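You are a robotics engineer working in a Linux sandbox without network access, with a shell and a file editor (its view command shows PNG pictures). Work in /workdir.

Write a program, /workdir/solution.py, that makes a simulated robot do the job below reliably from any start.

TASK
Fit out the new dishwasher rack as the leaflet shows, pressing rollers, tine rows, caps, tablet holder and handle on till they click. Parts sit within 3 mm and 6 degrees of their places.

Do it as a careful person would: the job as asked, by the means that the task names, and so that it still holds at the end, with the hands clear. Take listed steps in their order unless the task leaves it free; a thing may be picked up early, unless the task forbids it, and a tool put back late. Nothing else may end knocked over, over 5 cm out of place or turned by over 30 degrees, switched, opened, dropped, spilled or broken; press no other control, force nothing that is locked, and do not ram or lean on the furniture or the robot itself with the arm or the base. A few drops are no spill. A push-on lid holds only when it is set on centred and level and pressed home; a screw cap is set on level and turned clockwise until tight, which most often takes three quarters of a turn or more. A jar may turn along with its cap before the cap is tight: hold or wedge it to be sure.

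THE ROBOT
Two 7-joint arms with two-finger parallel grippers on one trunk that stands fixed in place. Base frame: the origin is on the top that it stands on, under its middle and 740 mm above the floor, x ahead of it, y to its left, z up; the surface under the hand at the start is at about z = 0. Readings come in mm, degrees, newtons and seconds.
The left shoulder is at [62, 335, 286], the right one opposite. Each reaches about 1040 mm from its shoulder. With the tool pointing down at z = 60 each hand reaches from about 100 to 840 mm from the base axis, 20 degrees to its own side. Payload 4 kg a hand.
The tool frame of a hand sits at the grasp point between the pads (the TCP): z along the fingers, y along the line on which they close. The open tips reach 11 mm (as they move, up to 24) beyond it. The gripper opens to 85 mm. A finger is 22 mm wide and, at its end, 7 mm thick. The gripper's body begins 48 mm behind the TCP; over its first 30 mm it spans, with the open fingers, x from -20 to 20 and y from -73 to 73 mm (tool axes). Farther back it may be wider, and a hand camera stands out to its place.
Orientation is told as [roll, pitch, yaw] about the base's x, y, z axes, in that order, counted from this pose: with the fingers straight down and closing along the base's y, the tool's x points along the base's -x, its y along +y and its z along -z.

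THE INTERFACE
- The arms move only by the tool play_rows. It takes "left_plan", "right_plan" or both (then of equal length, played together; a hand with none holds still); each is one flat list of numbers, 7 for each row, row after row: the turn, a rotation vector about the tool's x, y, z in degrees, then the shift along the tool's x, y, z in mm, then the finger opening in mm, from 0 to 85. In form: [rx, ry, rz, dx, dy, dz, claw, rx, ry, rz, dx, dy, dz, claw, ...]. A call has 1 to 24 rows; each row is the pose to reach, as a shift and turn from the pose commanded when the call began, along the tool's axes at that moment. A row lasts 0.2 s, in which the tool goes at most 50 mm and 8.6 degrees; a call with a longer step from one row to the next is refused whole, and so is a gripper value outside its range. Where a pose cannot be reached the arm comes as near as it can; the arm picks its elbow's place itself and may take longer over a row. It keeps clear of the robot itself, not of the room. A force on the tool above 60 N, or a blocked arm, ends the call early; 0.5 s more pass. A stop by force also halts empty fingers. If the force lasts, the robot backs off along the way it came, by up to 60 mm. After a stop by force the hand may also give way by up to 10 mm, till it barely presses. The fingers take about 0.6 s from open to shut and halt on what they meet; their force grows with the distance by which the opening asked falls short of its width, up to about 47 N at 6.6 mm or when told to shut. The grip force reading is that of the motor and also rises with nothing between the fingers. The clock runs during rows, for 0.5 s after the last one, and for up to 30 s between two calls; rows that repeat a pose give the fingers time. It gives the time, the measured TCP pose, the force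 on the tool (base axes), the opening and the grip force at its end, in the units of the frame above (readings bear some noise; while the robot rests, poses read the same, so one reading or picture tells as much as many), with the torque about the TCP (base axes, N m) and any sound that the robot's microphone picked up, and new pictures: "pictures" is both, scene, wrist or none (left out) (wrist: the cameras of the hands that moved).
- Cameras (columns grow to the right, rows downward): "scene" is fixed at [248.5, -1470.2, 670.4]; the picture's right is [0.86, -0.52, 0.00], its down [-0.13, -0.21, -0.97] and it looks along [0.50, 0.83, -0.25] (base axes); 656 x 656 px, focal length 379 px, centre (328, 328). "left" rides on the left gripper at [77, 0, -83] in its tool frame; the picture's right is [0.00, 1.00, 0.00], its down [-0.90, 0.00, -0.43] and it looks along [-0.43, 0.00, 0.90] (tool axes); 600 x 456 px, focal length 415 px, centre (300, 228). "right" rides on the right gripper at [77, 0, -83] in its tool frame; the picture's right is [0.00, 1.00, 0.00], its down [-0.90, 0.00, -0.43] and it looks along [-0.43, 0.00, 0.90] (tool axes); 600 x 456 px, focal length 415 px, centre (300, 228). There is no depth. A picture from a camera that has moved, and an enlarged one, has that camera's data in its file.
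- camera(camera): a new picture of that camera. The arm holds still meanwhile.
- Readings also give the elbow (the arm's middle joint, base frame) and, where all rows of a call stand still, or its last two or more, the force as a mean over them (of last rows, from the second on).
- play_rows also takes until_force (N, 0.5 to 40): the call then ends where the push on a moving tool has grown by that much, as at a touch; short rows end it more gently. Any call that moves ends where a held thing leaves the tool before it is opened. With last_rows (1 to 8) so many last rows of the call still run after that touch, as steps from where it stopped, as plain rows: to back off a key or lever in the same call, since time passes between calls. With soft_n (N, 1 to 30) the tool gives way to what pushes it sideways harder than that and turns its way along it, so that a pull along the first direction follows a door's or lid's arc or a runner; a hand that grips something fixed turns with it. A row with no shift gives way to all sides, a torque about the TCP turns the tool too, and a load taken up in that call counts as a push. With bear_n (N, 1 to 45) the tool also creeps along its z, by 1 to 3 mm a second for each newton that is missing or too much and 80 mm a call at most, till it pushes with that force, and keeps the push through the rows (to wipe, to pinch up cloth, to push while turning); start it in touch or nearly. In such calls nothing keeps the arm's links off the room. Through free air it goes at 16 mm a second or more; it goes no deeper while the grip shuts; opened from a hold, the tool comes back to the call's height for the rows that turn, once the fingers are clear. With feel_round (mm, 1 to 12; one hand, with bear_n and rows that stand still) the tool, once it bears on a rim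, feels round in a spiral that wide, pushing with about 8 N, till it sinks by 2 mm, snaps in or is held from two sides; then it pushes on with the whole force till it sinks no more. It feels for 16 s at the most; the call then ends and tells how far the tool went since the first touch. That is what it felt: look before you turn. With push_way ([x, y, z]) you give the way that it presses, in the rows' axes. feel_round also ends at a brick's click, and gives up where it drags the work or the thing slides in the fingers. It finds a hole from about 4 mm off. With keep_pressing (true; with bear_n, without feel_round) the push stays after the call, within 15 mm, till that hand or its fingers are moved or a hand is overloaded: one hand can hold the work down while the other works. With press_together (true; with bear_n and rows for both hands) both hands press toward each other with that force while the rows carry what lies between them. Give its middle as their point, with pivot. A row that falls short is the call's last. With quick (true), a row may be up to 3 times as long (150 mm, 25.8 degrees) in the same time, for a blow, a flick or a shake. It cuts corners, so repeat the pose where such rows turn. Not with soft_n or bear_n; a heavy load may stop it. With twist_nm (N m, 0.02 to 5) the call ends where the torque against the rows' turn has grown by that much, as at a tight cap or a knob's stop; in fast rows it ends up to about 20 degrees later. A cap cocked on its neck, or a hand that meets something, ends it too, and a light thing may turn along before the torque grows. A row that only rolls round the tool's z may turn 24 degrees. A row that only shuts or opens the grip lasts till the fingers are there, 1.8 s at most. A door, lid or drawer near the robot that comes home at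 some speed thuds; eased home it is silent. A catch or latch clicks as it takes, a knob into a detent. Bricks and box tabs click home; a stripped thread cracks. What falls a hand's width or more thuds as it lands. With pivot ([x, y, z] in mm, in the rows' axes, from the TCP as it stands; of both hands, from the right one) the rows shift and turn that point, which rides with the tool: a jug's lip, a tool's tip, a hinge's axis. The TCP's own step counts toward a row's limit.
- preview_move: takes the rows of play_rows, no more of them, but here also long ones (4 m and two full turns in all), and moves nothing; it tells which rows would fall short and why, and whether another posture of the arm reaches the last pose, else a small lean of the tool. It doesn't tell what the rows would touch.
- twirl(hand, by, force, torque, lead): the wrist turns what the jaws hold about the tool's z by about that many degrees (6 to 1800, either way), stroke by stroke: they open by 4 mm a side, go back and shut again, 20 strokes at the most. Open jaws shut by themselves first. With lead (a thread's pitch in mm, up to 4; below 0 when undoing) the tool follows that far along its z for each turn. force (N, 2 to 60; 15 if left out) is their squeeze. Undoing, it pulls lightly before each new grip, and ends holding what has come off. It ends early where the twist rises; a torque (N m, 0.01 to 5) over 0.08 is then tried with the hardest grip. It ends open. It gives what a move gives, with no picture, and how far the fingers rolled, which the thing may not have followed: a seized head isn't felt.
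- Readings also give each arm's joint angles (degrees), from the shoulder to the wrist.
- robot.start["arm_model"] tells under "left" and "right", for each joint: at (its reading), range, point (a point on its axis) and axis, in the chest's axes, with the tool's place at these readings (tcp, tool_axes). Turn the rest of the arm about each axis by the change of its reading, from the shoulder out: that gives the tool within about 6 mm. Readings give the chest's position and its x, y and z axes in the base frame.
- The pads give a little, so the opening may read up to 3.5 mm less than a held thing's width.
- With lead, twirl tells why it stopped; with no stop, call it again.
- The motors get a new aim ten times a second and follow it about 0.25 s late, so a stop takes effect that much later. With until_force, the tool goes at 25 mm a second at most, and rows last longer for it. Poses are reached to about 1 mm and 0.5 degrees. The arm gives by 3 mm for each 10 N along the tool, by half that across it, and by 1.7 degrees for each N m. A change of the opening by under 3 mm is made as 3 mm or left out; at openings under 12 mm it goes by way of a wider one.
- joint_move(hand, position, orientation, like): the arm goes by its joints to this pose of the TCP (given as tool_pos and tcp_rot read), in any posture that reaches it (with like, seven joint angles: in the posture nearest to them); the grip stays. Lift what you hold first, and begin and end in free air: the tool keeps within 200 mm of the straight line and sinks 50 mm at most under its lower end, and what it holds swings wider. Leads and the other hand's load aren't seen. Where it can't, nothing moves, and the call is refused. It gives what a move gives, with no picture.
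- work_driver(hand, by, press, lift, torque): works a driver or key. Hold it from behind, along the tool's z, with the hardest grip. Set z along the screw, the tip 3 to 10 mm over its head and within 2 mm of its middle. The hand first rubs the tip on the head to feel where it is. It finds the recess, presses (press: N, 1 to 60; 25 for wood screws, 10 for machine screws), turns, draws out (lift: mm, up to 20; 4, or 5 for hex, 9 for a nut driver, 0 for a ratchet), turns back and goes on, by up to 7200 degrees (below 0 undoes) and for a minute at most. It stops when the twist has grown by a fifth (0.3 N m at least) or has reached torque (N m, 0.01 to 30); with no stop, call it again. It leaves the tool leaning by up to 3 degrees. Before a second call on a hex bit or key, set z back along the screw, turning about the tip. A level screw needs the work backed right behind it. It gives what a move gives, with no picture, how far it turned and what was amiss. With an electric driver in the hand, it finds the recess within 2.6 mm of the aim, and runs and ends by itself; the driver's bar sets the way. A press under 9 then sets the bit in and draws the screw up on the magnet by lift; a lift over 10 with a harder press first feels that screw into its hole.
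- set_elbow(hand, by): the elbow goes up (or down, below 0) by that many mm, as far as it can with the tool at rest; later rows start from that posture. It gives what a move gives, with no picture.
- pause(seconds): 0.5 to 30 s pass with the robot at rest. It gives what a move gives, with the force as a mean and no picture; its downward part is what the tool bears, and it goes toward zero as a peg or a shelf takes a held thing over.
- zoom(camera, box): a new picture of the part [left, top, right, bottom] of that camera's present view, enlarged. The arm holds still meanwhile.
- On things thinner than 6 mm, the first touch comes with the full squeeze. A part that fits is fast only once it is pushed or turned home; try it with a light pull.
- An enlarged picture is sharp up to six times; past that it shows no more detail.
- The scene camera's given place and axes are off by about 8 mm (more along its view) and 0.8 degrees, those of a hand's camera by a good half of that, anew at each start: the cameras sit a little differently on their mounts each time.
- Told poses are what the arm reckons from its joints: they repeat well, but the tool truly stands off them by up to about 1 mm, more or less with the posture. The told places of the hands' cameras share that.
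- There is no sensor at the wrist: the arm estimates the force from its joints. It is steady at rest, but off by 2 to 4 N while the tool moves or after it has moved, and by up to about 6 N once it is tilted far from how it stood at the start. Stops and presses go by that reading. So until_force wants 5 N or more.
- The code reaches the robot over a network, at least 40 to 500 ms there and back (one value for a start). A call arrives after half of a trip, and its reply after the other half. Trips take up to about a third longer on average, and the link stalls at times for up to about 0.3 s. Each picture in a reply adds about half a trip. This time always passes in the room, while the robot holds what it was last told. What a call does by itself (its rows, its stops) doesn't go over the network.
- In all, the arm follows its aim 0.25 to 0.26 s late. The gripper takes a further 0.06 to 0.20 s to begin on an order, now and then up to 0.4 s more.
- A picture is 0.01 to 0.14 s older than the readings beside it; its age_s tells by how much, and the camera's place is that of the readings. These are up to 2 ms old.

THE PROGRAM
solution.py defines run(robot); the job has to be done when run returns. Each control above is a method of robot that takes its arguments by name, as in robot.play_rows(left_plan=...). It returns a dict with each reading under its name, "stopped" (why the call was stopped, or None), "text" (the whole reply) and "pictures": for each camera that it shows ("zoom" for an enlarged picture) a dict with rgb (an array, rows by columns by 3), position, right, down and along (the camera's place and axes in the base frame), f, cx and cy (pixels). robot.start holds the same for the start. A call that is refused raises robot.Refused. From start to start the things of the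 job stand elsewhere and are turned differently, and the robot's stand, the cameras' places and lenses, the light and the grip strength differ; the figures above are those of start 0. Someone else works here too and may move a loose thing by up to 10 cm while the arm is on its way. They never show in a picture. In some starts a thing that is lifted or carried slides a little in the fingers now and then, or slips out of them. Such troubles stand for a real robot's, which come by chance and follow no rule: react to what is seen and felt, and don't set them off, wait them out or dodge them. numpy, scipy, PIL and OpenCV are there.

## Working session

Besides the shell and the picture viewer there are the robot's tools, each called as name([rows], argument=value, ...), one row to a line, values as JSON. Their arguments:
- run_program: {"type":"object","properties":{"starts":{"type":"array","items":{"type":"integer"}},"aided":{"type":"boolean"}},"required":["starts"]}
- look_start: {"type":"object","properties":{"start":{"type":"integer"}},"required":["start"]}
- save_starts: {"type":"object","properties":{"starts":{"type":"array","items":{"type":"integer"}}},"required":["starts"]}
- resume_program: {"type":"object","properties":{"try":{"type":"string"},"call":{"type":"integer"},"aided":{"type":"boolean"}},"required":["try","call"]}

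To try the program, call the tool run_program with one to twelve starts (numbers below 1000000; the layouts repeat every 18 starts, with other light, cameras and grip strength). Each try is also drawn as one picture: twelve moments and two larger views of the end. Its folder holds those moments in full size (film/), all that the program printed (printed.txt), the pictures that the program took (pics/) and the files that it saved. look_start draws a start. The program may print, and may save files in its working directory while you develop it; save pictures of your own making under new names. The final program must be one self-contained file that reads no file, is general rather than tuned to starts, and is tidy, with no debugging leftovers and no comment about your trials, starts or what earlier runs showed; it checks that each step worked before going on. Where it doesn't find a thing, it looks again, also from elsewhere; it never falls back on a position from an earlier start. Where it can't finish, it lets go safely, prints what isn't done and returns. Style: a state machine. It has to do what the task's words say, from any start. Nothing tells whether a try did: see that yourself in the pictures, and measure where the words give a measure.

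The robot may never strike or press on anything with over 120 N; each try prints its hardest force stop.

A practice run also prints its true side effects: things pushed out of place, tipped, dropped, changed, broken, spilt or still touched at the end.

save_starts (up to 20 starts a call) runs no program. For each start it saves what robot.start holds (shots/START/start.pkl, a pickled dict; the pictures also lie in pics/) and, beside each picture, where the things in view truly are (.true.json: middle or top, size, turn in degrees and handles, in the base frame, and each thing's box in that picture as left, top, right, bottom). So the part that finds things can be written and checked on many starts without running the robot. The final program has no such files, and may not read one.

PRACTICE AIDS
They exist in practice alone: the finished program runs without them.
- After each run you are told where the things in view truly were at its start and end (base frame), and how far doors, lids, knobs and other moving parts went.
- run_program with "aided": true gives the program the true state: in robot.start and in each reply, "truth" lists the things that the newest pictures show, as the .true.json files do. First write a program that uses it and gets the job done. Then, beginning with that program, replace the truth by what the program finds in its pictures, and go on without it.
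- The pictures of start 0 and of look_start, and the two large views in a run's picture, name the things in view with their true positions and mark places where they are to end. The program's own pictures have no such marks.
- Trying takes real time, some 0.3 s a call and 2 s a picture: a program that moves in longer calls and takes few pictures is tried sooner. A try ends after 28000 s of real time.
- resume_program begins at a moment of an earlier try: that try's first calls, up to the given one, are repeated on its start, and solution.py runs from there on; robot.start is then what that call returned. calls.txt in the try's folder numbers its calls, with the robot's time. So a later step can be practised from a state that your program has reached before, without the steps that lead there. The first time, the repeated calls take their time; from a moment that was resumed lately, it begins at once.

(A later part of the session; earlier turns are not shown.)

```bash
cd /workdir && cat src/70_hand.py src/50_arm.py && cat dev/debug.py
```

```text
# ---------------------------------------------------------------- moving about and looking

CLEARANCE, HEADROOM = 20.0, 102.0
LONGEST_LEG = np.array([45, 45, 45, 45, 50, 45, 100])
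GRIPPED = np.array([0.8, 0.4, 0.8, 0.7, 2, 1.5])
SLID = np.array([4, 0.5, 4, 3, 12, 6])


class Stuck(Exception):
    """The job cannot go on."""


class Slipped(Exception):
    """The part has left the fingers."""


class Blocked(Exception):
    """The hand or the arm has met something on its way."""


class Hand(Arm):
    """The left arm with its camera. It keeps clear of what the scene knows, and may hold a part."""

    def __init__(self, robot):
        self.scene, self.held, self.aims = None, None, []
        super().__init__(robot, "left")
        self.camera = Camera(inverse(self.tool) @ picture_pose(robot.start["pictures"]["left"]))

    def read(self, reply):
        super().read(reply)
        if self.held and self.width < self.gap + 1.0:
            raise Slipped

    def picture(self):
        return View(self.robot.camera(camera="left")["pictures"]["left"], self.camera, self.width, self.held)

    def has_slid(self, view, hold):
        """Measures how the part sits in the fingers, and tells whether that has changed.

        Gloss and shade can hide some of a part, and much of a cap, so its colour where none should be counts most.
        """
        held, before, others = self.held, self.held.anchor, self.scene.near(self.tool[:3, 3], 0)
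        if view.shows(held, others) < 0.4 * view.shows(held, ()):
            held.support = FAINT
            return False

        def tried(where, spread, reaches):
            held.expect(where, spread)
            fit([view], [held], others, reaches)
            return merit(held, [view], others), copy.copy(held)

        steady, starts = tried(before, GRIPPED, (1.5, 0.6))[1], [before]
        if steady.support < FAINT:
            pivot, down = apply(before, hold.middle), -self.tool[2, :3] * [1, 0, 1]
            starts += [pose(pivot + sunk * down, turn(Y, angle)) @ pose(-pivot) @ before
                       for sunk in (-7, 0, 7, 14) for angle in range(-96, 97, 16)]
        moved = max((tried(where, SLID, (6, 3, 1.2, 0.6)) for where in starts), key=lambda found: found[0])[1]
        scale = view.f / view.project(apply(view.tool, steady.middle()))[1]
        beyond = view.covered([moved]) & ~view.covered([steady, view.foreground[0]], 0.7 * scale)
        area = view.suits(held.shape.colour)[beyond].sum() / scale ** 2
        gain = 0.1 if area > 10 else 1.0 if held.kind is CAP else 0.18
        slid = moved.support > max(steady.support + gain, FAINT) and moved.support * moved.seen > 0.9 * steady.support * steady.seen
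        best = moved if slid else steady
        held.support, held.pose, held.anchor = best.support, best.pose, best.pose if slid else before
        return slid

    def lack(self, tools, least=0.0):
        """How much higher the hand and its load have to be, at each pose, to clear what is known and a least height."""
        points = [PALM_POINTS[::2], finger_corners(round(self.width))]
        if self.held:
            points.append(apply(self.held.pose, self.held.shape.corners[:, ::2]).reshape(-1, 3))
        points = placed(tools, np.vstack(points).astype(np.float32))
        room = bench_terrain(self.scene.bodies(), CLEARANCE).above(points) if self.scene else points[..., 2] - LEAFLET_SIZE[1]
        return np.maximum(np.maximum(CLEARANCE - room, least - points[..., 2]).max(1), 0)

    def above(self, tool, least=0.0):
        """The pose straight above a pose, by at least so much, at which the hand is clear of things."""
        return within_reach(shifted(tool, max(least, self.lack(tool[None])[0]) * Z))

    def travel(self, target):
        """Goes by its joints to above a pose, higher than any part can stand, and gently down from there."""
        end = postures(target[None])[0][0]
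        legs = 1 + int((np.abs(end - self.joints) / LONGEST_LEG).max())
        joints = np.linspace(self.joints, end, 12 * legs + 1)
        tools = np.array([self.tool, *map(tool_at, joints[1:-1]), target])
        lack, ticks = self.lack(tools, HEADROOM), np.arange(len(tools))
        lifts = lack + maximum_filter1d(lack - np.interp(ticks, ticks[::12], lack[::12]), 25)
        way = [within_reach(shifted(tool, lift * Z)) for tool, lift in zip(tools[::12], lifts[::12])]
        if lifts[0] > 3 and not self.move(way[0]) and self.stopped:
            raise Blocked
        if not all(self.swing(tool, like) for tool, like in zip(way[1:], joints[12::12])):
            raise Blocked
        if apart(self.tool, target)[0] > 3 and not self.creep(target):
            raise Blocked

    def creep(self, *targets, step=5.0, force=TOUCH):
        """Moves slowly, and stops at a touch; tells whether it got through untouched."""
        return self.move(*targets, step=step, until_force=force)

    def look(self, spot, toward, distance, down=None, part=None):
        """A picture of a spot from about this direction and distance; down is where its lower edge should lie.

        A viewpoint that was not reached stays among the aims, and is avoided from then on.
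        """
        ways = [unit(toward)] + [turn(Z, a) @ turn(Y, tilt) @ -Z for tilt in range(10, 60, 12) for a in range(0, 360, 30)]
        eyes, costs = [], []
        for way in ways:
            cost = angle_between(way, toward)
            if part:
                things = [(b.shape, b.pose) for b in self.scene.near(spot, 0) if b is not part]
                cost += 100 * hidden_from(spot - distance * way, part.skin()[::7], things).mean()
            for roll in range(0, 360, 15):
                axes = frame_along(way) @ turn(Z, roll)
                for farther in (0, 40, 90):
                    eyes.append(pose(spot - (distance + farther) * way, axes))
                    costs.append(cost + 0.25 * farther + (0 if down is None else 0.4 * angle_between(axes[:, 1], down)))
        tools = np.array(eyes) @ inverse(self.camera.mount)
        joints, ease = postures(tools, self.scene.tall if self.scene else ())
        costs = np.array(costs) + 0.06 * np.abs(joints - self.joints).max(1) + 0.5 * np.maximum(15 - ease, 0) + 1000 * (ease < 3)
        costs += sum(60 * (np.abs(tools - aim)[:, :3] < [0.4, 0.4, 0.4, 60]).all((1, 2)) for aim in self.aims)
        order = np.argsort(costs)[:800]
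        lack = self.lack(tools[order])
        best = (costs[order] + 5 * lack + 0.12 * self.lack(tools[order], HEADROOM)).argmin()
        self.aims.append(tools[order[best]])
        self.travel(shifted(self.aims[-1], lack[best] * Z))
        self.aims.pop()
        return self.picture()


# ---------------------------------------------------------------- the arm

SHOULDER = np.array([60.0, 330.0, 285.7])
UPPER_ARM, FOREARM, HAND, REACH = 420.8, 314.4, 309.5, 726.0
LINK_RADIUS, BULGE = 49.0, 28.0
POINTING_DOWN = np.diag([-1.0, 1.0, -1.0])
FLANGE = np.diag([-1.0, -1.0, 1.0])
CLICK, TOUCH = "snap", 7.0


def tool_at(joints):
    """The left tool's pose at these joint angles."""
    upper = turn(Z, -joints[0]) @ turn(Y, joints[1])
    fore = upper @ turn(Z, joints[2]) @ turn(Y, joints[3])
    hand = fore @ turn(Z, joints[4]) @ turn(Y, joints[5]) @ turn(Z, joints[6])
    return pose(SHOULDER + UPPER_ARM * upper[:, 2] + FOREARM * fore[:, 2] + HAND * hand[:, 2], hand @ FLANGE)


def wrist_at(tools):
    """Where the wrist is at the tool's poses, from the shoulder."""
    return tools[..., :3, 3] - HAND * tools[..., :3, 2] - SHOULDER


def within_reach(tool):
    """The pose, drawn level toward the shoulder as far as the arm needs that."""
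    wrist = wrist_at(tool)
    most = math.sqrt(max(REACH ** 2 - wrist[2] ** 2, 0))
    return shifted(tool, wrist * [1, 1, 0] * min(most / max(norm(wrist[:2]), 1) - 1, 0))


def postures(tools, bodies=()):
    """For each of the tool's poses: the joint angles with the elbow up, and the arm's ease.

    That is how far the joints are from any limit, and the links from the wall and from a leaflet among the bodies.
    """
    wrist = wrist_at(tools)
    span, azimuth = np.linalg.norm(wrist, axis=1), np.arctan2(wrist[:, 1], wrist[:, 0])
    elbow = np.arccos(np.clip((span ** 2 - UPPER_ARM ** 2 - FOREARM ** 2) / (2 * UPPER_ARM * FOREARM), -1, 1))
    lean = (np.arctan2(np.hypot(wrist[:, 0], wrist[:, 1]), wrist[:, 2])
            - np.arctan2(FOREARM * np.sin(elbow), UPPER_ARM + FOREARM * np.cos(elbow)))
    fore = Rotation.from_euler("ZY", np.column_stack([azimuth, lean + elbow])).as_matrix()
    hand = fore.transpose(0, 2, 1) @ tools[:, :3, :3] @ FLANGE
    sign = np.where(hand[:, 0, 2] < -0.1 * np.abs(hand[:, 1, 2]), -1, 1)
    joints = np.degrees(np.column_stack([
        -azimuth, lean, 0 * lean, elbow, np.arctan2(sign * hand[:, 1, 2], sign * hand[:, 0, 2]),
        sign * np.arccos(np.clip(hand[:, 2, 2], -1, 1)), np.arctan2(sign * hand[:, 2, 1], -sign * hand[:, 2, 0])]))
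    ease = [REACH + 3 - span, (span - 262) / 2, 111 - np.abs(joints[:, 5]), 162 - np.abs(joints[:, 6]), 100 - np.abs(joints[:, 0])]
    middle = wrist - FOREARM * fore[:, :, 2]
    axis = [share * middle for share in np.geomspace(0.15, 1, 10)]
    axis += [point + BULGE * fore[:, :, 1] for point in axis]
    axis += [middle + share * (wrist - middle) + side * BULGE * fore[:, :, 1] for share in np.linspace(0, 1, 6) for side in (-1, 1)]
    ease += [BACK_WALL - LINK_RADIUS - (SHOULDER + point) @ ACROSS for point in axis[-12:]]
    for leaflet in (body for body in bodies if body.shape is LEAFLET):
        ease += [leaflet.distance(SHOULDER + point) - LINK_RADIUS for point in axis]
    return joints, np.min(ease, axis=0)


def steps_between(start, end, step):
    distance, angle = apart(end, start)
    n = max(1, math.ceil(max(distance / step, angle / min(8.0, step / 3))))
    return [nudged(start, difference(end, start) * (k + 1) / n) for k in range(n)]


class Arm:
    """An arm's readings and moves. Each move is reckoned from where the tool is measured to be."""

    def __init__(self, robot, side):
        self.robot, self.side, self.gap, self.heard = robot, side, OPEN, ""
        self.read(robot.start)
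        self.idle = self.force

    def read(self, reply):
        angles = Rotation.from_euler("xyz", reply[self.side + "_tcp_rot"], degrees=True)
        self.tool = pose(reply[self.side + "_tool_pos"], angles.as_matrix() @ POINTING_DOWN)
        self.force = np.array(reply[self.side + "_wrist_force"], float)
        self.joints = np.array(reply[self.side + "_joint angles"], float)
        self.width, self.squeeze = reply[self.side + "_finger_gap"], reply[self.side + "_grip_force"]
        self.stopped = reply.get("stopped")
        self.heard += str(reply.get("heard") or "")

    def play(self, poses, **options):
        back, rows = inverse(self.tool), []
        for step in (back @ p for p in poses):
            rows += [*np.degrees(turn_vector(step[:3, :3])), *step[:3, 3], self.gap]
        self.read(self.robot.play_rows(**{self.side + "_plan": [float(v) for v in rows]}, **options))

    def move(self, *targets, step=45.0, **options):
        """Goes through the targets in straight lines, and tells whether it came to the last."""
        while True:
            rows = [(k, p) for k, target in enumerate(targets)
                    for p in steps_between(targets[k - 1] if k else self.tool, target, step)]
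            rows.append(rows[-1])
            self.play([p for _, p in rows[:24]], **options)
            distance, angle = apart(self.tool, rows[:24][-1][1])
            if self.stopped or distance > 8 or angle > 3:
                return False
            if len(rows) <= 25:
                return True
            targets = targets[rows[24][0]:]

    def swing(self, target, joints):
        """Goes to a pose by a joint move, in the posture nearest to these angles, and tells whether it came there."""
        angles = Rotation.from_matrix(target[:3, :3] @ POINTING_DOWN).as_euler("xyz", degrees=True)
        try:
            self.read(self.robot.joint_move(
                hand=self.side, position=target[:3, 3].tolist(), orientation=angles.tolist(), like=joints.tolist()))
        except self.robot.Refused:
            return self.move(target)
        return not self.stopped

    def settle(self, target):
        """Takes out what a move has left of the way to the target; so short a move tends to overshoot."""
        for _ in range(2):
            if max(apart(self.tool, target)) > 0.4:
                self.move(nudged(self.tool, 0.55 * difference(target, self.tool)), step=10.0)

    def shift(self, by, **options):
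        return self.move(shifted(self.tool, by), **options)

    def grip(self, gap):
        self.gap = float(np.clip(gap, 0, OPEN))
        self.play([self.tool])

    def feel(self):
        """Bears down lightly and feels round till what the hand holds sinks in."""
        self.play([self.tool] * 2, bear_n=12.0, feel_round=4.0, push_way=(-self.tool[2, :3]).tolist())

    def touch(self, depth, step=1.5):
        """Goes straight down by this much at most, till the hand or its load touches."""
        self.idle = self.force
        self.shift(-depth * Z, step=step, until_force=TOUCH)

    def press(self, most, lowest):
        """After a touch, presses harder step by step and yields sideways, till a click or a limit; then lets up."""
        give = 0.15 * (Z + self.tool[2, 2] * self.tool[:3, 2])
        for _ in range(14):
            load = self.force - self.idle
            if CLICK not in self.heard and load[2] < most and self.tool[2, 3] > lowest:
                self.shift(0.1 * load * [1, 1, 0] - np.clip(most + 1 - load[2], 3, 9) * give)
        for _ in range(2):
            load = self.force - self.idle
            if load[2] > 6:
                self.shift(0.1 * load * [1, 1, 0] + 1.2 * (load[2] - 2) * give)


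# ======== debug
import pickle, time, traceback, sys
np.set_printoptions(precision=1,suppress=True,linewidth=200)
DEG=np.array([1,1,1,57.3,57.3,57.3])
LOG=open('log.txt','w')
def log(*a): print(*a,file=LOG,flush=True)
_print=print
def print(*a,**k):
    _print(*a,**k)
    if 'file' not in k: _print('>>>',*a,file=LOG,flush=True)
class Spy:
    def __init__(s,r): s.r=r; s.n=0; s.truth=None; s.start=r.start; s.Refused=r.Refused; s.t=0
    def __getattr__(s,k):
        f=getattr(s.r,k)
        def g(**kw):
            s.n+=1; rep=f(**kw); s.t=rep.get('t',s.t)
            if rep.get('truth'): s.truth=rep['truth']
            if k!='camera' and 'left_tool_pos' in rep:
                ex={a:b for a,b in rep.items() if (' ' in a and 'joint' not in a and 'chest' not in a and 'so far' not in a and 'mean f' not in a and 'stopped in' not in a and 'allow' not in a) or a in('heard','stopped') and b}
                log('    #%d %s %s n=%d p%s F%s w%.1f/%.0f %s'%(s.n,k[:4],({a:b for a,b in kw.items() if 'plan' not in a} or '') if k!='joint_move' else '',len(kw.get('left_plan',()))//7,np.array(rep['left_tool_pos']),np.array(rep['left_wrist_force']),rep['left_finger_gap'],rep['left_grip_force'],ex or ''))
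                j=np.array(rep['left_joint angles']); s.j=j
                if JOB and JOB[0].scene:
                    el=np.array(rep['left_elbow']); d=JOB[0].scene.tall[-1].distance(SHOULDER+np.linspace(.1,1,20)[:,None]*(el-SHOULDER)).min()
                    if d<62 or abs(j[2])>45 and j[1]>45: log('      LINK %.0f j%s'%(d,j))
            elif k=='camera': log('    #%d camera'%s.n)
            return rep
        return g
def nm(b): return getattr(b.kind,'name',b.kind)
_fit=fit
def fit(views,bodies,others=(),reaches=(3.0,1.2,0.6),calibrate=False):
    _fit(views,bodies,others,reaches,calibrate)
    caller=sys._getframe(1).f_code.co_name
    if caller=='refit': caller=sys._getframe(2).f_code.co_name
    if caller=='tried' and bodies[0].in_hand: caller='held'
    if caller=='tried' and bodies[0].kind=='rack': caller='follow'
    if caller=='follow' and reaches==(10,4) or caller=='held' and sys._getframe(2).f_code.co_name!='has_slid': return
    if caller in('fitted',) or (caller=='tried' and sys._getframe(3).f_code.co_name!='inspect' and sys._getframe(4).f_code.co_name!='inspect' and sys._getframe(5).f_code.co_name!='inspect'): return
    for b in bodies:
        if caller=='update' and b.support>.7: continue
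        ex=''
        if caller=='tried': ex='z%s hol %s'%(b.pose[:3,2],np.array([(1 if m[3] else -1)*h*100 for v in views for m in b.shape.marks for h in [v.unevenness(b,m,[])] if h is not None]))
        log('      fit %s %s sup %.2f n%d d%s at%s %s'%(caller,nm(b),b.support,b.seen,difference(b.pose,b.anchor)*DEG,b.middle(),ex))
def desc(kind,p):
    if not p: return 'NONE'
    a,b=p.start@p.grip,p.end@p.grip
    f=lambda t:'%d%s/%d'%(angle_between(t[:3,2],-Z),'u' if t[2,0]>0 else 'd',abs(np.degrees(np.arcsin(t[2,1]))))
    return '%s%.1f h%d %s>%s g%d,%d part-in-tool %s pick %s place %s'%('S' if p.is_seating else 'r%d:'%kind.nearest_rest(p.end)[0],p.cost,kind.holds.index(p.hold),f(a),f(b),p.start_gap,p.end_gap,apply(inverse(p.grip),p.hold.middle),a[:3,3],b[:3,3])
_picture=Hand.picture
def picture(self):
    v=_picture(self); v.n=self.robot.n; v.gap=self.width; SEEN.append(v); return v
Hand.picture=picture
SEEN=[]; JOB=[]
def lite(b): return None if b is None else (nm(b),b.pose,b.in_hand)
def run(robot):
    robot=Spy(robot); job=Job(robot); JOB.append(job); state=job.park; t0=time.process_time(); R=[]
    if ONLY: job.open_seats=[s for s in job.open_seats if s[0] in ONLY]
    try:
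        while state:
            name=state.__name__; log('== %s  #%d t=%.0f cpu=%.0f'%(name,robot.n,robot.t,time.process_time()-t0))
            held=job.hand.held
            state=job.advance(state)
            if name=="prepare" and state==job.grasp: log("   plan",desc(job.kind,job.plan))
            if (name=='judge' or name=='press_on' and state==job.release) and job.hand.held: log('   off goal',name[0],difference(job.hand.tool,job.goal())*DEG,job.hand.heard)
            if name=='survey' and job.scene: log('   cam',difference(job.hand.camera.mount,job.hand.camera.told)*DEG,job.hand.camera.lens,[(nm(b)[-4:],round(b.support,2)) for b in job.scene.bodies() ])
            if name in('inspect','verify','count') and robot.truth and job.part:
                T=robot.truth['things'] if isinstance(robot.truth,dict) else robot.truth
                t=min(T,key=lambda t:norm(job.part.middle()-t['centre'])); log('   truth',t['name'],job.part.middle()-t['centre'],t['tilt'],'mine %.0f'%angle_between(job.part.pose[:3,2],Z),t['foot_top_z'])
            if job.scene:
                c=job.hand.camera
                R.append(dict(state=name,n=robot.n,views=[(v.n,v.gap,v.tool) for v in SEEN],cam=(c.told,c.mount,c.lens,c.cast),loose=[lite(b) for b in job.scene.loose],fitted=[lite(b) for b in job.scene.fitted],big=[lite(b) for b in [job.scene.rack,*job.scene.trays,*job.scene.tall]],held=lite(job.hand.held or held),part=lite(job.part),seats=len(job.open_seats)))
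                pickle.dump(R,open('rec.pkl','wb'))
            del SEEN[:]
            if STOP and len(job.open_seats)<=STOP or robot.n>MAXN: break
    except Exception:
        log(traceback.format_exc()); _print(traceback.format_exc()[-700:])
STOP=0; ONLY=None; MAXN=1e9
TWIST=0
_release=Job.release; TW=[]
def release(self):
    if TWIST and self.kind is DIVIDER and len(TW)<2:
        TW.append(1); h=self.hand; p=(h.tool@h.held.pose)[:3,3]
        h.move(pose(p,turn(Z,TWIST*(-1)**len(TW)))@pose(-p)@h.tool,step=5.0)
        nxt=_release(self); return nxt if len(TW)==1 else self.count
    return _release(self)
Job.release=release
TRACK=0
_ease=Job.ease_in
def ease_in(self):
    if not TRACK: return _ease(self)
    h=self.hand; _move=h.move; r0=self.scene.rack.pose.copy()
    def move(*a,**k):
        ok=_move(*a,**k); v=h.picture(); S=self.scene
        r=Body('rack',RACK,ease_in.last,NUDGED); _fit([v],[r],[*S.tall,*S.loose,*S.fitted],(4,1.5,.6)); ease_in.last=r.pose
        b=copy.copy(h.held); b.expect(b.pose,GRIPPED); v.foreground[1]=b; _fit([v],[b],S.near(h.tool[:3,3],0),(2,.6))
        rel=inverse(r.pose@self.open_seats[0][1] if not self.kind.host else r.pose@self.host.seat@self.open_seats[0][1])@h.tool@b.pose
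        log('   track rack',(difference(inverse(r0)@r.pose,np.eye(4))*DEG)[[0,1,5]],'part in seat',rel[:3,3],rel[2,:2]*57.3,'slip',difference(b.pose,h.held.pose)*DEG,'tool err',(r0[:3,:3].T@(h.tool@h.held.pose-a[-1]@h.held.pose)[:3,3]))
        return ok
    ease_in.last=r0; h.move=move
    try: return _ease(self)
    finally: del h.move
Job.ease_in=ease_in
_has_slid=Hand.has_slid
def has_slid(self,view,hold):
    before=self.held.anchor; r=_has_slid(self,view,hold); T=self.robot.truth
    if T:
        T=T['things'] if isinstance(T,dict) else T; m=self.held.shape.middle
        a,b=apply(self.tool@before,m),apply(self.tool@self.held.pose,m); t=min(T,key=lambda t:norm(b-t['centre']))
        if r or norm(b-t['centre'])>2.5: log('   SLID' if r else '   MISSED',t['name'],'before',a-t['centre'],'after',b-t['centre'],'tilt',t['tilt'],'mine %.0f'%angle_between((self.tool@self.held.pose)[:3,2],Z))
    return r
Hand.has_slid=has_slid
```

```bash
cd /workdir && for s in 101 103 62; do echo == $s; grep "track\|>>>\|SLID\|MISSED" runs/038_start$s/log.txt; done; cat src/38_kinds.py
```

```text
== 101
   track rack [0. 0. 0.] part in seat [ 3.2  1.9 20.3] [8.1 3.7] slip [-0.  -0.1 -0.1  0.1 -0.8  0.1] tool err [ 0.8 -0.5  0.4]
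   track rack [ 0.3 -0.1 -0. ] part in seat [ 2.6  3.1 20.2] [8.  3.7] slip [-0.1 -0.1 -0.1  0.2 -0.8  0.1] tool err [0.2 0.9 0.3]
   track rack [0.1 0.1 0. ] part in seat [ 2.5  2.3 20.1] [8.  3.7] slip [-0.1 -0.1 -0.1  0.2 -0.8  0.1] tool err [-0.  -0.2 -0.1]
   track rack [ 0.2 -0.  -0. ] part in seat [ 1.9  2.4 12.6] [7.9 4.1] slip [-0.3 -0.  -0.2  0.1 -0.9  0. ] tool err [-0.3  0.1  0.6]
   track rack [0.2 0.1 0. ] part in seat [-1.1 -1.2 11.3] [7.8 3.7] slip [-0.   0.  -0.1  0.1 -0.8  0.1] tool err [ 0.4  0.3 -0.7]
   track rack [ 0.  -1.7 -0.5] part in seat [-1.8 -0.7  4.3] [-0. -2.] slip [-1.5 -0.2  0.5  0.2 -2.1  0.7] tool err [ 0.  -0.4  0.6]
   track rack [ 0.  -1.6 -0.5] part in seat [-0.4  0.5  3.1] [ 0.2 -2.6] slip [-1.1  0.2  0.5 -0.2 -2.6  0.8] tool err [-0.2 -0.9 -0.5]
   track rack [-0.  -0.8 -0.4] part in seat [-0.2  0.3  2.7] [ 0.4 -1.7] slip [-0.5  0.3  0.4 -0.3 -1.7  0.7] tool err [-0.1  0.1  6.2]
   track rack [-0.  -0.6 -0.3] part in seat [-0.1  0.4  0.8] [ 0.3 -0.8] slip [ 0.6  0.2  0.4 -0.2 -0.6  0.6] tool err [ 0.1 -0.4  4.2]
>>> fitted a cutlery holder
>>> the rack is fitted out
== 103
   track rack [-0. -0.  0.] part in seat [ 3.3  2.2 20.6] [8.1 4.5] slip [-0.1 -0.1 -0.   0.1 -0.   0. ] tool err [ 0.9 -0.3  0.6]
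   track rack [-0.2 -0.1 -0. ] part in seat [ 2.7  2.9 19.6] [8.1 4.4] slip [-0.2 -0.  -0.1  0.1 -0.2  0. ] tool err [-0.3  0.6 -0.6]
   track rack [-0.4 -0.3 -0. ] part in seat [ 2.2  2.7 20.2] [8.1 4.5] slip [-0.1 -0.1 -0.   0.1 -0.1  0. ] tool err [-0.6 -0.2  0.3]
   track rack [-0.2 -0.  -0. ] part in seat [ 2.7  2.6 11.6] [7.9 4.6] slip [-0.2  0.  -0.1 -0.  -0.2  0.1] tool err [-0.   0.3 -0.3]
   track rack [-0.1 -0.2 -0. ] part in seat [-0.6 -1.  12.3] [7.9 4.8] slip [-0.1  0.1  0.1 -0.  -0.  -0. ] tool err [0.6 0.2 0.4]
   track rack [-0.4 -0.7 -0.2] part in seat [-0.7 -0.8  3.7] [ 0.2 -0.4] slip [-0.   0.3 -0.  -0.3 -0.  -0.1] tool err [ 0.1 -0.6 -0.5]
   track rack [-0.3 -1.  -0.2] part in seat [1.  1.  4.5] [0.2 0.2] slip [-0.2  0.2 -0.1 -0.1 -0.1 -0. ] tool err [ 0.6 -0.   0.2]
   track rack [-0.4 -0.5 -0.2] part in seat [ 1.2 -0.5 -0.3] [ 0.2 -0.7] slip [-1.   0.2 -0.2 -0.2 -0.8  0.1] tool err [ 0.  -0.4  2.5]
>>> fitted a cutlery holder
>>> the rack is fitted out
== 62
   track rack [-0.2 -0.2  0. ] part in seat [ 2.9  2.6 20.2] [-7.6 -4.7] slip [-0.1  0.2  0.1 -0.3  0.  -0. ] tool err [ 0.5 -0.1  0.1]
   track rack [-0.1 -0.3  0. ] part in seat [ 1.6  2.4 19.9] [-7.8 -4.7] slip [-0.1  0.1  0.1 -0.2  0.  -0. ] tool err [-1.  -0.4 -0.1]
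   track rack [-0.  -0.   0.1] part in seat [ 2.4  2.2 19.9] [-8.1 -4.4] slip [-0.1  0.2  0.1 -0.3 -0.  -0. ] tool err [ 0.6 -0.  -0.2]
   track rack [ 0.1 -0.1  0.1] part in seat [ 2.3  3.  12.1] [-8.1 -4.8] slip [-0.1  0.1  0.1 -0.2  0.   0. ] tool err [ 0.   0.5 -0. ]
   track rack [-0.  -0.4  0. ] part in seat [-0.9 -0.9 12.4] [-8.2 -5. ] slip [-0.1  0.   0.1 -0.1  0.  -0. ] tool err [ 0.4 -0.   0.3]
   track rack [-1.3 -0.7  0.1] part in seat [ 0.2 -1.5  4.7] [-0.   0.4] slip [ 0.2 -0.2 -0.   0.1  0.1 -0.1] tool err [ 0.  -0.4  0.2]
   track rack [-1.1 -0.8  0.1] part in seat [0.7 0.5 4.4] [-0.3 -0.5] slip [-0.4 -0.2 -0.2  0.1 -0.3  0. ] tool err [-0.6 -0.5 -0.3]
   track rack [-1.3 -0.7  0.1] part in seat [1.1 0.8 0.9] [-0.6 -0.5] slip [-0.4 -0.1 -0.1  0.1 -0.3 -0. ] tool err [0.3 0.5 3.3]
>>> fitted a cutlery holder
>>> the rack is fitted out


# ---------------------------------------------------------------- the parts

UPRIGHT, UPSIDE_DOWN = np.eye(3), turn(X, 180)
Y_UP, X_UP = turn(X, 90), turn(Y, -90)
LEAST_PLAY = 2.0


class Hold:
    """A way to take a part: the line on which the pads close, the width there, and the patch that they can touch.

    The patch is a box round the middle; a side of zero makes it a line, as on a cylinder. The margin is kept between
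    the fingers' backs and the part, where they could wedge in it.
    """

    def __init__(self, axis, width, middle, patch, cost=0.0, margin=0.0):
        self.axis, self.width, self.middle, self.cost, self.margin = unit(axis), width, np.array(middle, float), cost, margin
        ticks = [spaced(-size / 2, size / 2, 1.0) for size in patch]
        self.patch = self.middle + np.stack(np.meshgrid(*ticks), -1).reshape(-1, 3)
        self.is_line = np.count_nonzero(patch) == 1
        self.gap, self.shut = int(min(round(width + 2 * LEAST_PLAY), OPEN)), round(width - 2)
        self.has_play = self.gap - width > LEAST_PLAY

    def grips(self, shape):
        """The tool's poses, in the part's frame, that hold it well, and their costs."""
        across = frame_along(self.axis)[:, 0]
        far = np.linalg.norm(self.patch - self.middle, axis=1).max()
        tip, step = finger_tip(self.shut), max(1.5, far / 8)
        tools = []
        for angle in np.arange(0, 360, 7.5):
            z = turn(self.axis, angle) @ across
            axes = np.column_stack([np.cross(self.axis, z), self.axis, z])
            tools += [pose(self.middle + axes @ (aside, 0, depth - tip), axes)
                      for depth in np.arange(16, -far, -step) for aside in (-8, -5, -2.5, 0, 2.5, 5, 8)]
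        tools = np.array(tools)
        patch = (self.patch - tools[:, None, :3, 3]) @ tools[:, :3, :3]
        held = (np.abs(patch[..., 0]) < PAD_WIDTH / 2 - 0.5) & (patch[..., 2] < tip - 0.5) & (patch[..., 2] > tip - PAD_LENGTH)
        span = held.sum(1) if self.is_line else np.sqrt(held.sum(1))
        centre = (patch * held[..., None]).sum(1) / np.maximum(held.sum(1), 1)[:, None]
        middle = ((self.middle - tools[:, None, :3, 3]) @ tools[:, :3, :3])[:, 0]
        cost = (self.cost + np.interp(span, (4, 6, 12), (8, 2.1, 0)) + 0.06 * np.abs(centre[:, 0])
                + 0.04 * np.abs(middle[:, 0]) + 0.3 * np.maximum(centre[:, 2] - tip + 5, 0))
        tools, cost = tools[span >= 4], cost[span >= 4]
        points = np.vstack([finger_points(self.gap)[0], PALM_POINTS])
        points = points[points[:, 2] > -55]
        inner = (np.abs(points[:, 1]) < self.gap / 2 + 0.1) & (points[:, 2] > finger_tip(self.gap) - PAD_LENGTH - 0.1)
        room = np.zeros((len(tools), 2))
        for k in range(0, len(tools), 100):
            distance = shape.room(placed(tools[k:k + 100], points), self.margin + 2)
            room[k:k + 100] = np.column_stack([distance[:, inner].min(1), distance[:, ~inner].min(1) - self.margin])
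        fits = (room[:, 0] > (self.gap - self.width) / 2 - 0.4) & (room[:, 1] > -0.1)
        tools, cost = tools[fits], (cost + 0.6 * (2 - room[:, 1]))[fits]
        return np.vstack([tools, tools @ pose(rotation=turn(Z, 180))]), np.tile(cost, 2)


class Kind:
    """A kind of part: its shape, the ways in which it rests and is held, and its seats on the rack or on its host.

    Its rests are listed by how many quarter turns they are from upright, and topples tells how unlikely it is to be
    found upside down. Its seat begins to guide it at the height lead above home, and lets it sink freely to below snug.
    One that clicks has a crown: the height at which the fingertips can press on it, and their gap for that.
    """

    def __init__(self, name, shape, rests, holds, seats, lead, snug, crown=None, is_round=False, topples=0.15, host=None):
        self.name, self.shape, self.holds, self.host = name, shape, holds, host
        self.lead, self.snug, self.crown, self.is_round, self.topples = lead, snug, crown, is_round, topples
        self.rests = [pose((0, 0, -(shape.skin @ r[2]).min()), r) for r in rests]
        self.seats = [pose(seat) for seat in seats]
        self.spins = np.array([pose(rotation=turn(Z, a)) for a in range(0, 360, 15 if is_round else 180)])
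        self.area = min(silhouette(apply(rest, shape.corners)[..., :2] + 100, (200, 200)).sum() for rest in self.rests)

    def grips(self):
        """All its grips: the tool's poses, the costs, and the number of each one's hold."""
        found = [hold.grips(self.shape) for hold in self.holds]
        return (*(np.concatenate(column) for column in zip(*found)),
                np.concatenate([np.full(len(f[0]), k) for k, f in enumerate(found)]))

    def same_turn(self, a, b):
        """The angle between two of its poses, less what its symmetry allows."""
        if self.is_round:
            return angle_between(a[:3, 2], b[:3, 2])
        return min(apart(a @ spin, b)[1] for spin in self.spins)

    def is_at(self, where, seat):
        off = apply(where, self.shape.middle) - apply(seat, self.shape.middle)
        return norm(off) < 2.9 and self.same_turn(where, seat) < (5.5 if self.crown else 4.0)

    def stands_on(self, where, seat, slack=1.0):
        """Whether it is so far onto a seat, and so true to it, that a push from above will take it home."""
        off = apply(where, self.shape.middle) - apply(seat, self.shape.middle)
        righted = pose(rotation=turn_onto(where[:3, 2], Z) @ where[:3, :3])
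        return (norm(off[:2]) < 2.5 * slack and -3 < off[2] < self.snug
                and angle_between(where[:3, 2], Z) < 8 * slack and self.same_turn(righted, seat) < 4 * slack)

    def end_for_end(self, where):
        return where @ pose(2 * self.shape.middle[2] * Z, UPSIDE_DOWN)

    def resting(self, rest, yaw, spot):
        """Its pose at rest, with its middle above a spot on a level surface."""
        where = pose(rotation=turn(Z, yaw)) @ rest
        return shifted(where, spot - apply(where, self.shape.middle) * [1, 1, 0])

    def nearest_rest(self, where):
        """The number of the rest that a pose comes nearest to, and that pose levelled to it."""
        options = []
        for number, rest in enumerate(self.rests):
            for spin in self.spins:
                up = where[:3, :3] @ spin[:3, :3] @ rest[2, :3]
                options.append((angle_between(up, Z), number, turn_onto(up, Z) @ where[:3, :3] @ spin[:3, :3]))
        _, number, rotation = min(options, key=lambda option: option[0])
        return number, pose(apply(where, self.shape.middle) - rotation @ self.shape.middle, rotation)

    def yaws(self, rest, step):
        """The turns about the vertical that look different in this way of resting."""
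        if abs(rest[2, 2]) < 0.9:
            return np.arange(0, 360, step)
        return [0] if self.is_round else np.arange(0, 180, step)


ROLLER = Kind(
    "roller clip", roller_shape(), [UPRIGHT, X_UP, UPSIDE_DOWN],
    [Hold(X, 17, (0, 0, 20), (0, 0, 22)), Hold(Y, 68, (0, 0, 12), (12, 0, 0)), Hold(Y, 17, (0, 0, 27), (0, 0, 8), 1)]
    + [Hold(turn(X, angle) @ Z, 24, (0, 22, 12), (12, 0, 0), 1) for angle in (-30, 0, 30)],
    [np.subtract(peg, 7 * Z) for peg in ROLLER_PEGS], 10, 5.2, (33, 0))
ROW = Kind(
    "tine row", row_shape(), [UPRIGHT, Y_UP],
    [Hold(Y, 12, (0, 0, 25), (24, 0, 18)), Hold(X, 56.5, (0, 0, 36), (0, 0, 30), 3, margin=2.5),
     Hold(Z, 35.5, (0, 0, 17.75), (24, 10, 0))],
    ROW_PLACES, 9, 7.0, (35.5, 0))
CAP = Kind(
    "prong cap", cap_shape(), [UPRIGHT, Y_UP, UPSIDE_DOWN],
    [Hold(X, 14, (0, 0, 9), (0, 0, 16)), Hold(Z, 19, (0, 0, 9.5), (9, 9, 0))],
    [np.subtract(top, 11 * Z) for top in PRONG_TOPS], 11, 5.2, (19, 0), is_round=True, topples=0.0)
CUP = Kind(
    "tablet holder", cup_shape(), [UPRIGHT, Y_UP, UPSIDE_DOWN],
    [Hold(X, 38, (0, 0, 14), (0, 0, 26)), Hold(Z, 28, (0, 0, 14), (26, 26, 0), 1)],
    [CUP_PEG], 8, 8.8, (27.7, 26), is_round=True)
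BASKET = Kind(
    "cutlery holder", basket_shape(), [UPRIGHT, Y_UP, X_UP],
    [Hold(X, 56, (0, 0, 44), (0, 30, 34)), Hold(X, 56, (0, 34, 31), (0, 24, 30), 2), Hold(Z, 62, (18, 0, 31), (20, 30, 0), 2)],
    [POCKET], 8, 3.5)
DIVIDER = Kind(
    "cutlery divider", divider_shape(), [UPRIGHT, X_UP @ turn(Z, 27.3), X_UP @ turn(Z, -27.3)],
    [Hold(turn(Z, angle) @ X, 16, (0, 0, 69), (0, 0, 22)) for angle in (0, 63, 90, 117)],
    [4 * Z], 58, 3.0, host=BASKET)
HANDLE = Kind(
    "handle", handle_shape(), [UPRIGHT, Y_UP, UPSIDE_DOWN],
    [Hold(Y, 14, (0, 0, 10), (24, 0, 18)), Hold(X, 85, (0, 0, 10), (0, 0, 19), 3), Hold(Z, 20, (0, 0, 10), (24, 10, 0))],
    [HANDLE_PLACE], 9, 7.0, (20, 0))
LEAFLET_ORDER = [ROLLER, ROW, CAP, CUP, BASKET, DIVIDER, HANDLE]
```

```bash
cd /workdir && grep -n "== align" runs/038_start102/log.txt; awk '/== align/{f=1} f{print}' runs/038_start102/log.txt | cut -c1-230 | head -60; grep -n "POCKET\|def basket_shape" -A6 src/20_models.py | head -80
```

```text
142:== align  #78 t=196 cpu=41
263:== align  #139 t=321 cpu=60
== align  #78 t=196 cpu=41
    #79 play {'until_force': 7.0} n=18 p[457.  404.8  90.3] F[0.2 1.4 0.9] w56.0/18 
    #80 camera
      fit held cutlery holder sup 0.90 n79 d[ 0.8  0.2 -0.2 -0.   0.1  0.2] at[ 0.7  0.2 32.6] 
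      fit follow rack sup 0.84 n363 d[-0.2  0.2  0.4 -0.1 -0.2  0.1] at[531.5 338.2  44.4] 
== ease_in  #80 t=201 cpu=41
    #81 play  n=5 p[462.  400.6  92.8] F[-1.6  0.4 -1.1] w56.0/19 
    #82 camera
   track rack [0.1 0.2 0.1] part in seat [ 2.9  1.4 19.9] [-8.2 -4.4] slip [ 0.  -0.4  0.1  0.4  0.1 -0. ] tool err [ 0.1 -0.8  0. ]
    #83 play  n=2 p[461.5 399.7  92.9] F[-0.8  0.7 -1. ] w56.0/18 
    #84 camera
   track rack [-0.1  0.1  0. ] part in seat [ 1.7  2.4 20. ] [-7.7 -4.5] slip [-0.1  0.2  0.1 -0.2  0.  -0. ] tool err [-0.7  0.4  0.1]
    #85 play  n=2 p[461.5 399.7  92.8] F[-0.8  0.6 -0.9] w56.0/18 
    #86 camera
   track rack [-0.1  0.   0. ] part in seat [ 1.7  2.5 20.1] [-7.8 -4.5] slip [-0.1  0.2  0.1 -0.2 -0.  -0. ] tool err [-0.3  0.  -0. ]
    #87 play {'until_force': 7.0} n=7 p[461.5 400.8  84.2] F[-0.4  0.9  1.7] w56.0/18 
    #88 camera
   track rack [-0.2  0.2  0.1] part in seat [ 3.   2.5 11.5] [-7.9 -5.2] slip [-0.1  0.2  0.  -0.2  0.   0. ] tool err [ 0.6  0.4 -0.5]
    #89 play  n=5 p[466.4 397.8  84.7] F[ 0.1  1.1 -1.4] w56.5/18 
    #90 camera
   track rack [-3.5 -4.4  1.7] part in seat [ 3.3 -1.4 13.2] [-8.7 -3.2] slip [ 1.8 -0.3 -1.1  0.3  1.6  0.5] tool err [-0.1  0.3 -0. ]
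    #91 play {'until_force': 12.0} n=11 p[459.9 404.3  80.9] F[ 1.4 -0.1  5.8] w56.0/18 
    #92 camera
   track rack [-3.6 -4.9  1.6] part in seat [ 3.3 -1.   9.1] [-0.9 -0.5] slip [ 0.2 -0.3 -1.4  0.3 -0.4  0.3] tool err [-0.2 -1.7  3. ]
    #93 play  n=3 p[458.5 404.8  80.7] F[ 3.5 -0.8  8.3] w56.0/19 
    #94 camera
   track rack [-3.6 -5.   1.5] part in seat [ 3.7 -0.   9.1] [-0.3 -0.3] slip [-0.1 -0.2 -1.6  0.3 -0.8  0.3] tool err [-1.  -2.5  2.8]
    #95 play {'until_force': 7.0} n=8 p[458.8 404.1  79.4] F[-0.3  0.6  0.4] w56.5/19 {'stopped': "stopped in row 4 (left hand): the force on the tool changed by as much as was asked; the commanded pose now lies on the row's line,
    #96 camera
   track rack [-3.7 -5.   1.6] part in seat [2.9 0.4 8.8] [-0.3 -0.6] slip [-0.6  0.1 -2.4  0.1 -1.   0.1] tool err [-0.7  0.   8.7]
    #97 play {'until_force': 7.0} n=7 p[459.  404.1  79.3] F[-1.2  0.6  0.5] w56.5/19 {'stopped': "stopped in row 4 (left hand): the force on the tool changed by as much as was asked; the commanded pose now lies on the row's line,
    #98 camera
   track rack [-3.8 -4.9  1.6] part in seat [2.7 0.1 8.7] [-0.1 -0.5] slip [-0.6  0.2 -2.4 -0.1 -1.   0.2] tool err [-0.1 -0.3  8.6]
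== judge  #98 t=219 cpu=42
    #99 camera
      fit held cutlery holder sup 0.95 n58 d[ 0.1  0.3 -2.6 -0.  -1.   0.3] at[ 0.6  0.3 30.3] 
      fit follow rack sup 0.82 n316 d[ 5.9 -1.3  0.2 -0.1 -0.2  1.5] at[537.4 336.9  44.2] 
   off goal j [-1.2  2.8  8.2 -0.3  0.2 -1.6] 
== retry  #99 t=219 cpu=42
    #100 play  n=7 p[458.7 404.3 131.6] F[-1.7 -0.2 -0.3] w56.5/18 
>>> cutlery holder: it did not go on its seat
== replan  #100 t=222 cpu=42
== carry  #100 t=222 cpu=43
    #101 play  n=2 p[459.3 404.4 165.4] F[-0.6  1.3  0.1] w56.5/19 
    #102 join  n=0 p[460.5 401.6 171. ] F[-1.1  1.4 -1.9] w56.5/19 
    #103 camera
      fit held cutlery holder sup 0.94 n75 d[ 0.3  0.6 -2.4 -0.3 -0.7  0.3] at[ 0.7  0.4 30.5] 
      fit follow rack sup 0.91 n669 d[-0.   0.1  0.4 -0.1 -0.2 -0.1] at[537.4 337.   44.4] 
== find_rack_again  #103 t=225 cpu=43
    #104 join  n=0 p[510.8 226.7 314.7] F[-0.2  1.7 -1.6] w56.5/19 
    #105 camera
    #106 join  n=0 p[556.4 283.6 299.8] F[-2.  -0.3  0. ] w56.0/18 
    #107 join  n=0 p[616.8 367.7 319.9] F[-0.6 -0.3 -0.4] w56.0/18 
    #108 camera
      fit follow rack sup 0.96 n1404 d[ 0.  -0.  -0.1 -0.  -0.   0. ] at[537.6 337.   43.9] 
      fit follow rack sup 0.97 n772 d[ 0.  -0.1 -0.2  0.  -0.  -0. ] at[537.6 336.9  43.8] 
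>>> cutlery holder: the rack was not where it had been
== replan  #108 t=241 cpu=47
== carry  #108 t=241 cpu=48
    #109 join  n=0 p[558.6 388.5 238.6] F[-0.3  0.5 -0.5] w56.0/18 
8:CUP_PEG, POCKET, HANDLE_PLACE = (92, -62, 10), (92, 36, 10), (0, -105, 52)
9-TRAY_SIZE, TRAY_FLOOR, TRAY_RIM, TRAY_WALL = np.array([248.0, 308.0]), 4.0, 12.7, 4.0
10-LEAFLET_SIZE, LEAFLET_LEAN = (410.0, 294.0), 26.0
11-BENCH_AXES = turn(Z, 45)
12-ALONG, ACROSS = BENCH_AXES[:, 0], BENCH_AXES[:, 1]
13-BENCH_LOW, BENCH_HIGH, BACK_WALL = np.array([0.0, -350.0]), np.array([1300.0, 330.0]), 430.0
14-
--
30:        s.box((POCKET[0] + side * 30.85, POCKET[1], 14), (3.2, 108.4, 8))
31:        s.box((POCKET[0], POCKET[1] + side * 52.6, 14), (58.5, 3.2, 8))
32-        s.post(np.add(HANDLE_PLACE, side * 34 * X), 4, 9, 1)
33-        s.rod((-126, side * 104, 48), (126, side * 104, 48), 2.1)
34-        s.rod((side * 132, -98, 48), (side * 132, 98, 48), 2.1)
35-    for x, y, z in PRONG_TOPS:
36-        s.post((x, y, 48), 3, z - 48, 0.8)
37-    for y in (-88, -44, 0, 44, 88):
--
119:def basket_shape():
120-    s = Shape("blue", 3.0)
121-    s.box((0, 0, 31), (56, 100, 62), 1.3, corner=4)
122-    s.mark((0, 0, 62), Z, 26.5, True)
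123-    s.mark((0, 0, 0), -Z, 26.5, False)
124-    shell = Shape("blue", 12.0)
125-    shell.box((0, 0, 2), (56, 100, 4))
```

```bash
cd /workdir && ls runs/038_start102 && sed -n 84,96p runs/038_start102/calls.txt | cut -c1-400; sed -n 263,300p runs/038_start102/log.txt | cut -c1-200; grep "plan" runs/038_start*/log.txt | grep -v "==" | cut -c1-200
```

```text
calls.txt
film
film.png
log.txt
pics
printed.txt
rec.pkl
solution.py
84 204.8 s camera
85 206.1 s play_rows
86 206.3 s camera
87 208.6 s play_rows
88 208.8 s camera
89 210.7 s play_rows
90 210.9 s camera
91 213.9 s play_rows
92 214.1 s camera
93 215.6 s play_rows
94 215.8 s camera
95 217.5 s play_rows
96 217.7 s camera
== align  #139 t=321 cpu=60
    #140 play {'until_force': 7.0} n=18 p[462.1 402.   90.6] F[-1.   1.4  0.9] w56.0/18 
    #141 camera
      fit held cutlery holder sup 0.86 n77 d[-0.2 -0.2  0.5  0.3 -0.1 -0.1] at[-0.2  0.  33.4] 
      fit follow rack sup 0.84 n364 d[ 0.1  0.1  0.6 -0.1 -0.2  0.1] at[537.5 337.2  44.6] 
== ease_in  #141 t=326 cpu=60
    #142 play  n=5 p[466.6 397.6  93.9] F[-1.6  0.9  0. ] w56.0/18 
    #143 camera
   track rack [ 0.  -0.2 -0. ] part in seat [ 2.   2.8 20.4] [-7.6 -4.7] slip [-0.2  0.4  0.1 -0.5 -0.   0. ] tool err [ 0.1 -0.   0.4]
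    #144 play  n=2 p[466.7 397.7  94.2] F[-1.6  1.   0.3] w56.0/18 
    #145 camera
   track rack [-0.1 -0.1 -0. ] part in seat [ 2.7  2.5 20.9] [-8.2 -4.7] slip [-0.1 -0.1  0.1  0.   0.   0. ] tool err [ 0.1 -0.2  0.5]
    #146 play  n=2 p[466.7 397.5  92.7] F[-1.2  1.3  1. ] w56.0/18 
    #147 camera
   track rack [ 0.1 -0.1  0. ] part in seat [ 2.1  2.5 19.3] [-8.1 -4.7] slip [-0.1  0.1  0.  -0.2  0.   0. ] tool err [-0.1 -0.  -1.1]
    #148 play {'until_force': 7.0} n=6 p[466.  397.9  85.7] F[-2.1  0.5  1.4] w56.0/17 
    #149 camera
   track rack [0.1 0.3 0. ] part in seat [ 2.4  2.7 12.4] [-7.6 -4.8] slip [-0.2  0.6  0.1 -0.6 -0.   0. ] tool err [0.6 0.4 0.2]
    #150 play  n=6 p[472.6 395.5  86. ] F[-2.1  0.  -2.1] w56.8/18 
    #151 camera
   track rack [-1.9 -2.  -0.8] part in seat [-1.  -0.7 12.5] [-8.4 -1.8] slip [ 2.3 -0.  -0.1  0.5  3.3  0.4] tool err [-1.  -0.3  0.5]
    #152 play {'until_force': 12.0} n=11 p[463.3 402.1  79.5] F[0.1 0.3 2.1] w56.5/18 
    #153 camera
   track rack [-1.9 -1.7 -0.8] part in seat [0.9 0.6 4.3] [-0.7  2.9] slip [ 0.3 -0.3  1.   0.3  2.7  1. ] tool err [ 0.6 -0.8  0.8]
    #154 play  n=2 p[461.8 402.5  78.6] F[3.4 0.9 1.4] w56.5/17 
    #155 camera
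   track rack [-1.3 -0.4 -0.7] part in seat [1.1 1.  3.5] [-0.3  2.2] slip [-0.  -0.3  1.   0.3  2.3  0.9] tool err [-0.  -0.6 -0.1]
    #156 play {'until_force': 7.0} n=6 p[463.3 403.2  75.6] F[0.4 0.1 1.4] w56.0/17 {'stopped': "stopped in row 6 (left hand): the force on the tool changed by as much as was asked; the commanded pose
    #157 camera
   track rack [-1.4  0.  -0.7] part in seat [1.4 1.1 0.9] [-0.6 -0.6] slip [-2.5 -0.2  0.5  0.2 -0.6  0.7] tool err [ 0.3 -1.8  4. ]
== judge  #157 t=343 cpu=61
    #158 camera
      fit held cutlery holder sup 0.94 n63 d[-2.7 -0.3  1.   0.4 -0.6  0.6] at[-2.3 -0.  33.8] 
      fit follow rack sup 0.82 n339 d[ 0.6 -1.2  0.5 -0.1 -0.1 -0.7] at[538.1 336.   44.5] 
   off goal j [-1.1  0.6  0.5 -0.   0.4 -0.2] 
== release  #158 t=343 cpu=61
    #159 play  n=1 p[463.6 403.3  75.5] F[-0.3 -0.2 -0.1] w64.5/0 
    #160 play  n=5 p[463.8 403.9 100.8] F[-1.4  0.5  0.1] w64.5/0 
runs/038_start101/log.txt:   plan S0.0 h0 0u/0>0u/0 g64,64 part-in-tool [ 0.   0.  19.8] pick [644.9 533.   67.9] place [439.  355.2  73.9]
runs/038_start102/log.txt:   plan S0.0 h0 0u/0>0d/0 g64,64 part-in-tool [ 0.   0.  19.8] pick [663.2 529.7  67.7] place [457.2 404.7  73.7]
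runs/038_start102/log.txt:   plan S1.0 h0 8u/8>0d/0 g64,64 part-in-tool [ 0.   0.  19.8] pick [652.2 539.4  71.1] place [456.9 404.5  73.7]
runs/038_start102/log.txt:   plan S2.4 h0 18d/18>0u/0 g64,64 part-in-tool [ 0.   0.  19.8] pick [489.9 352.9  77.6] place [461.2 401.5  74.1]
runs/038_start103/log.txt:   plan S0.0 h0 0u/0>0d/0 g64,64 part-in-tool [ 0.   0.  19.8] pick [652.7 539.4  68.6] place [540.9 445.1  74.1]
runs/038_start62/log.txt:   plan S0.0 h0 0u/0>0d/0 g64,64 part-in-tool [ 0.   0.  19.8] pick [629.6 514.1  67.8] place [445.3 366.7  74. ]
```

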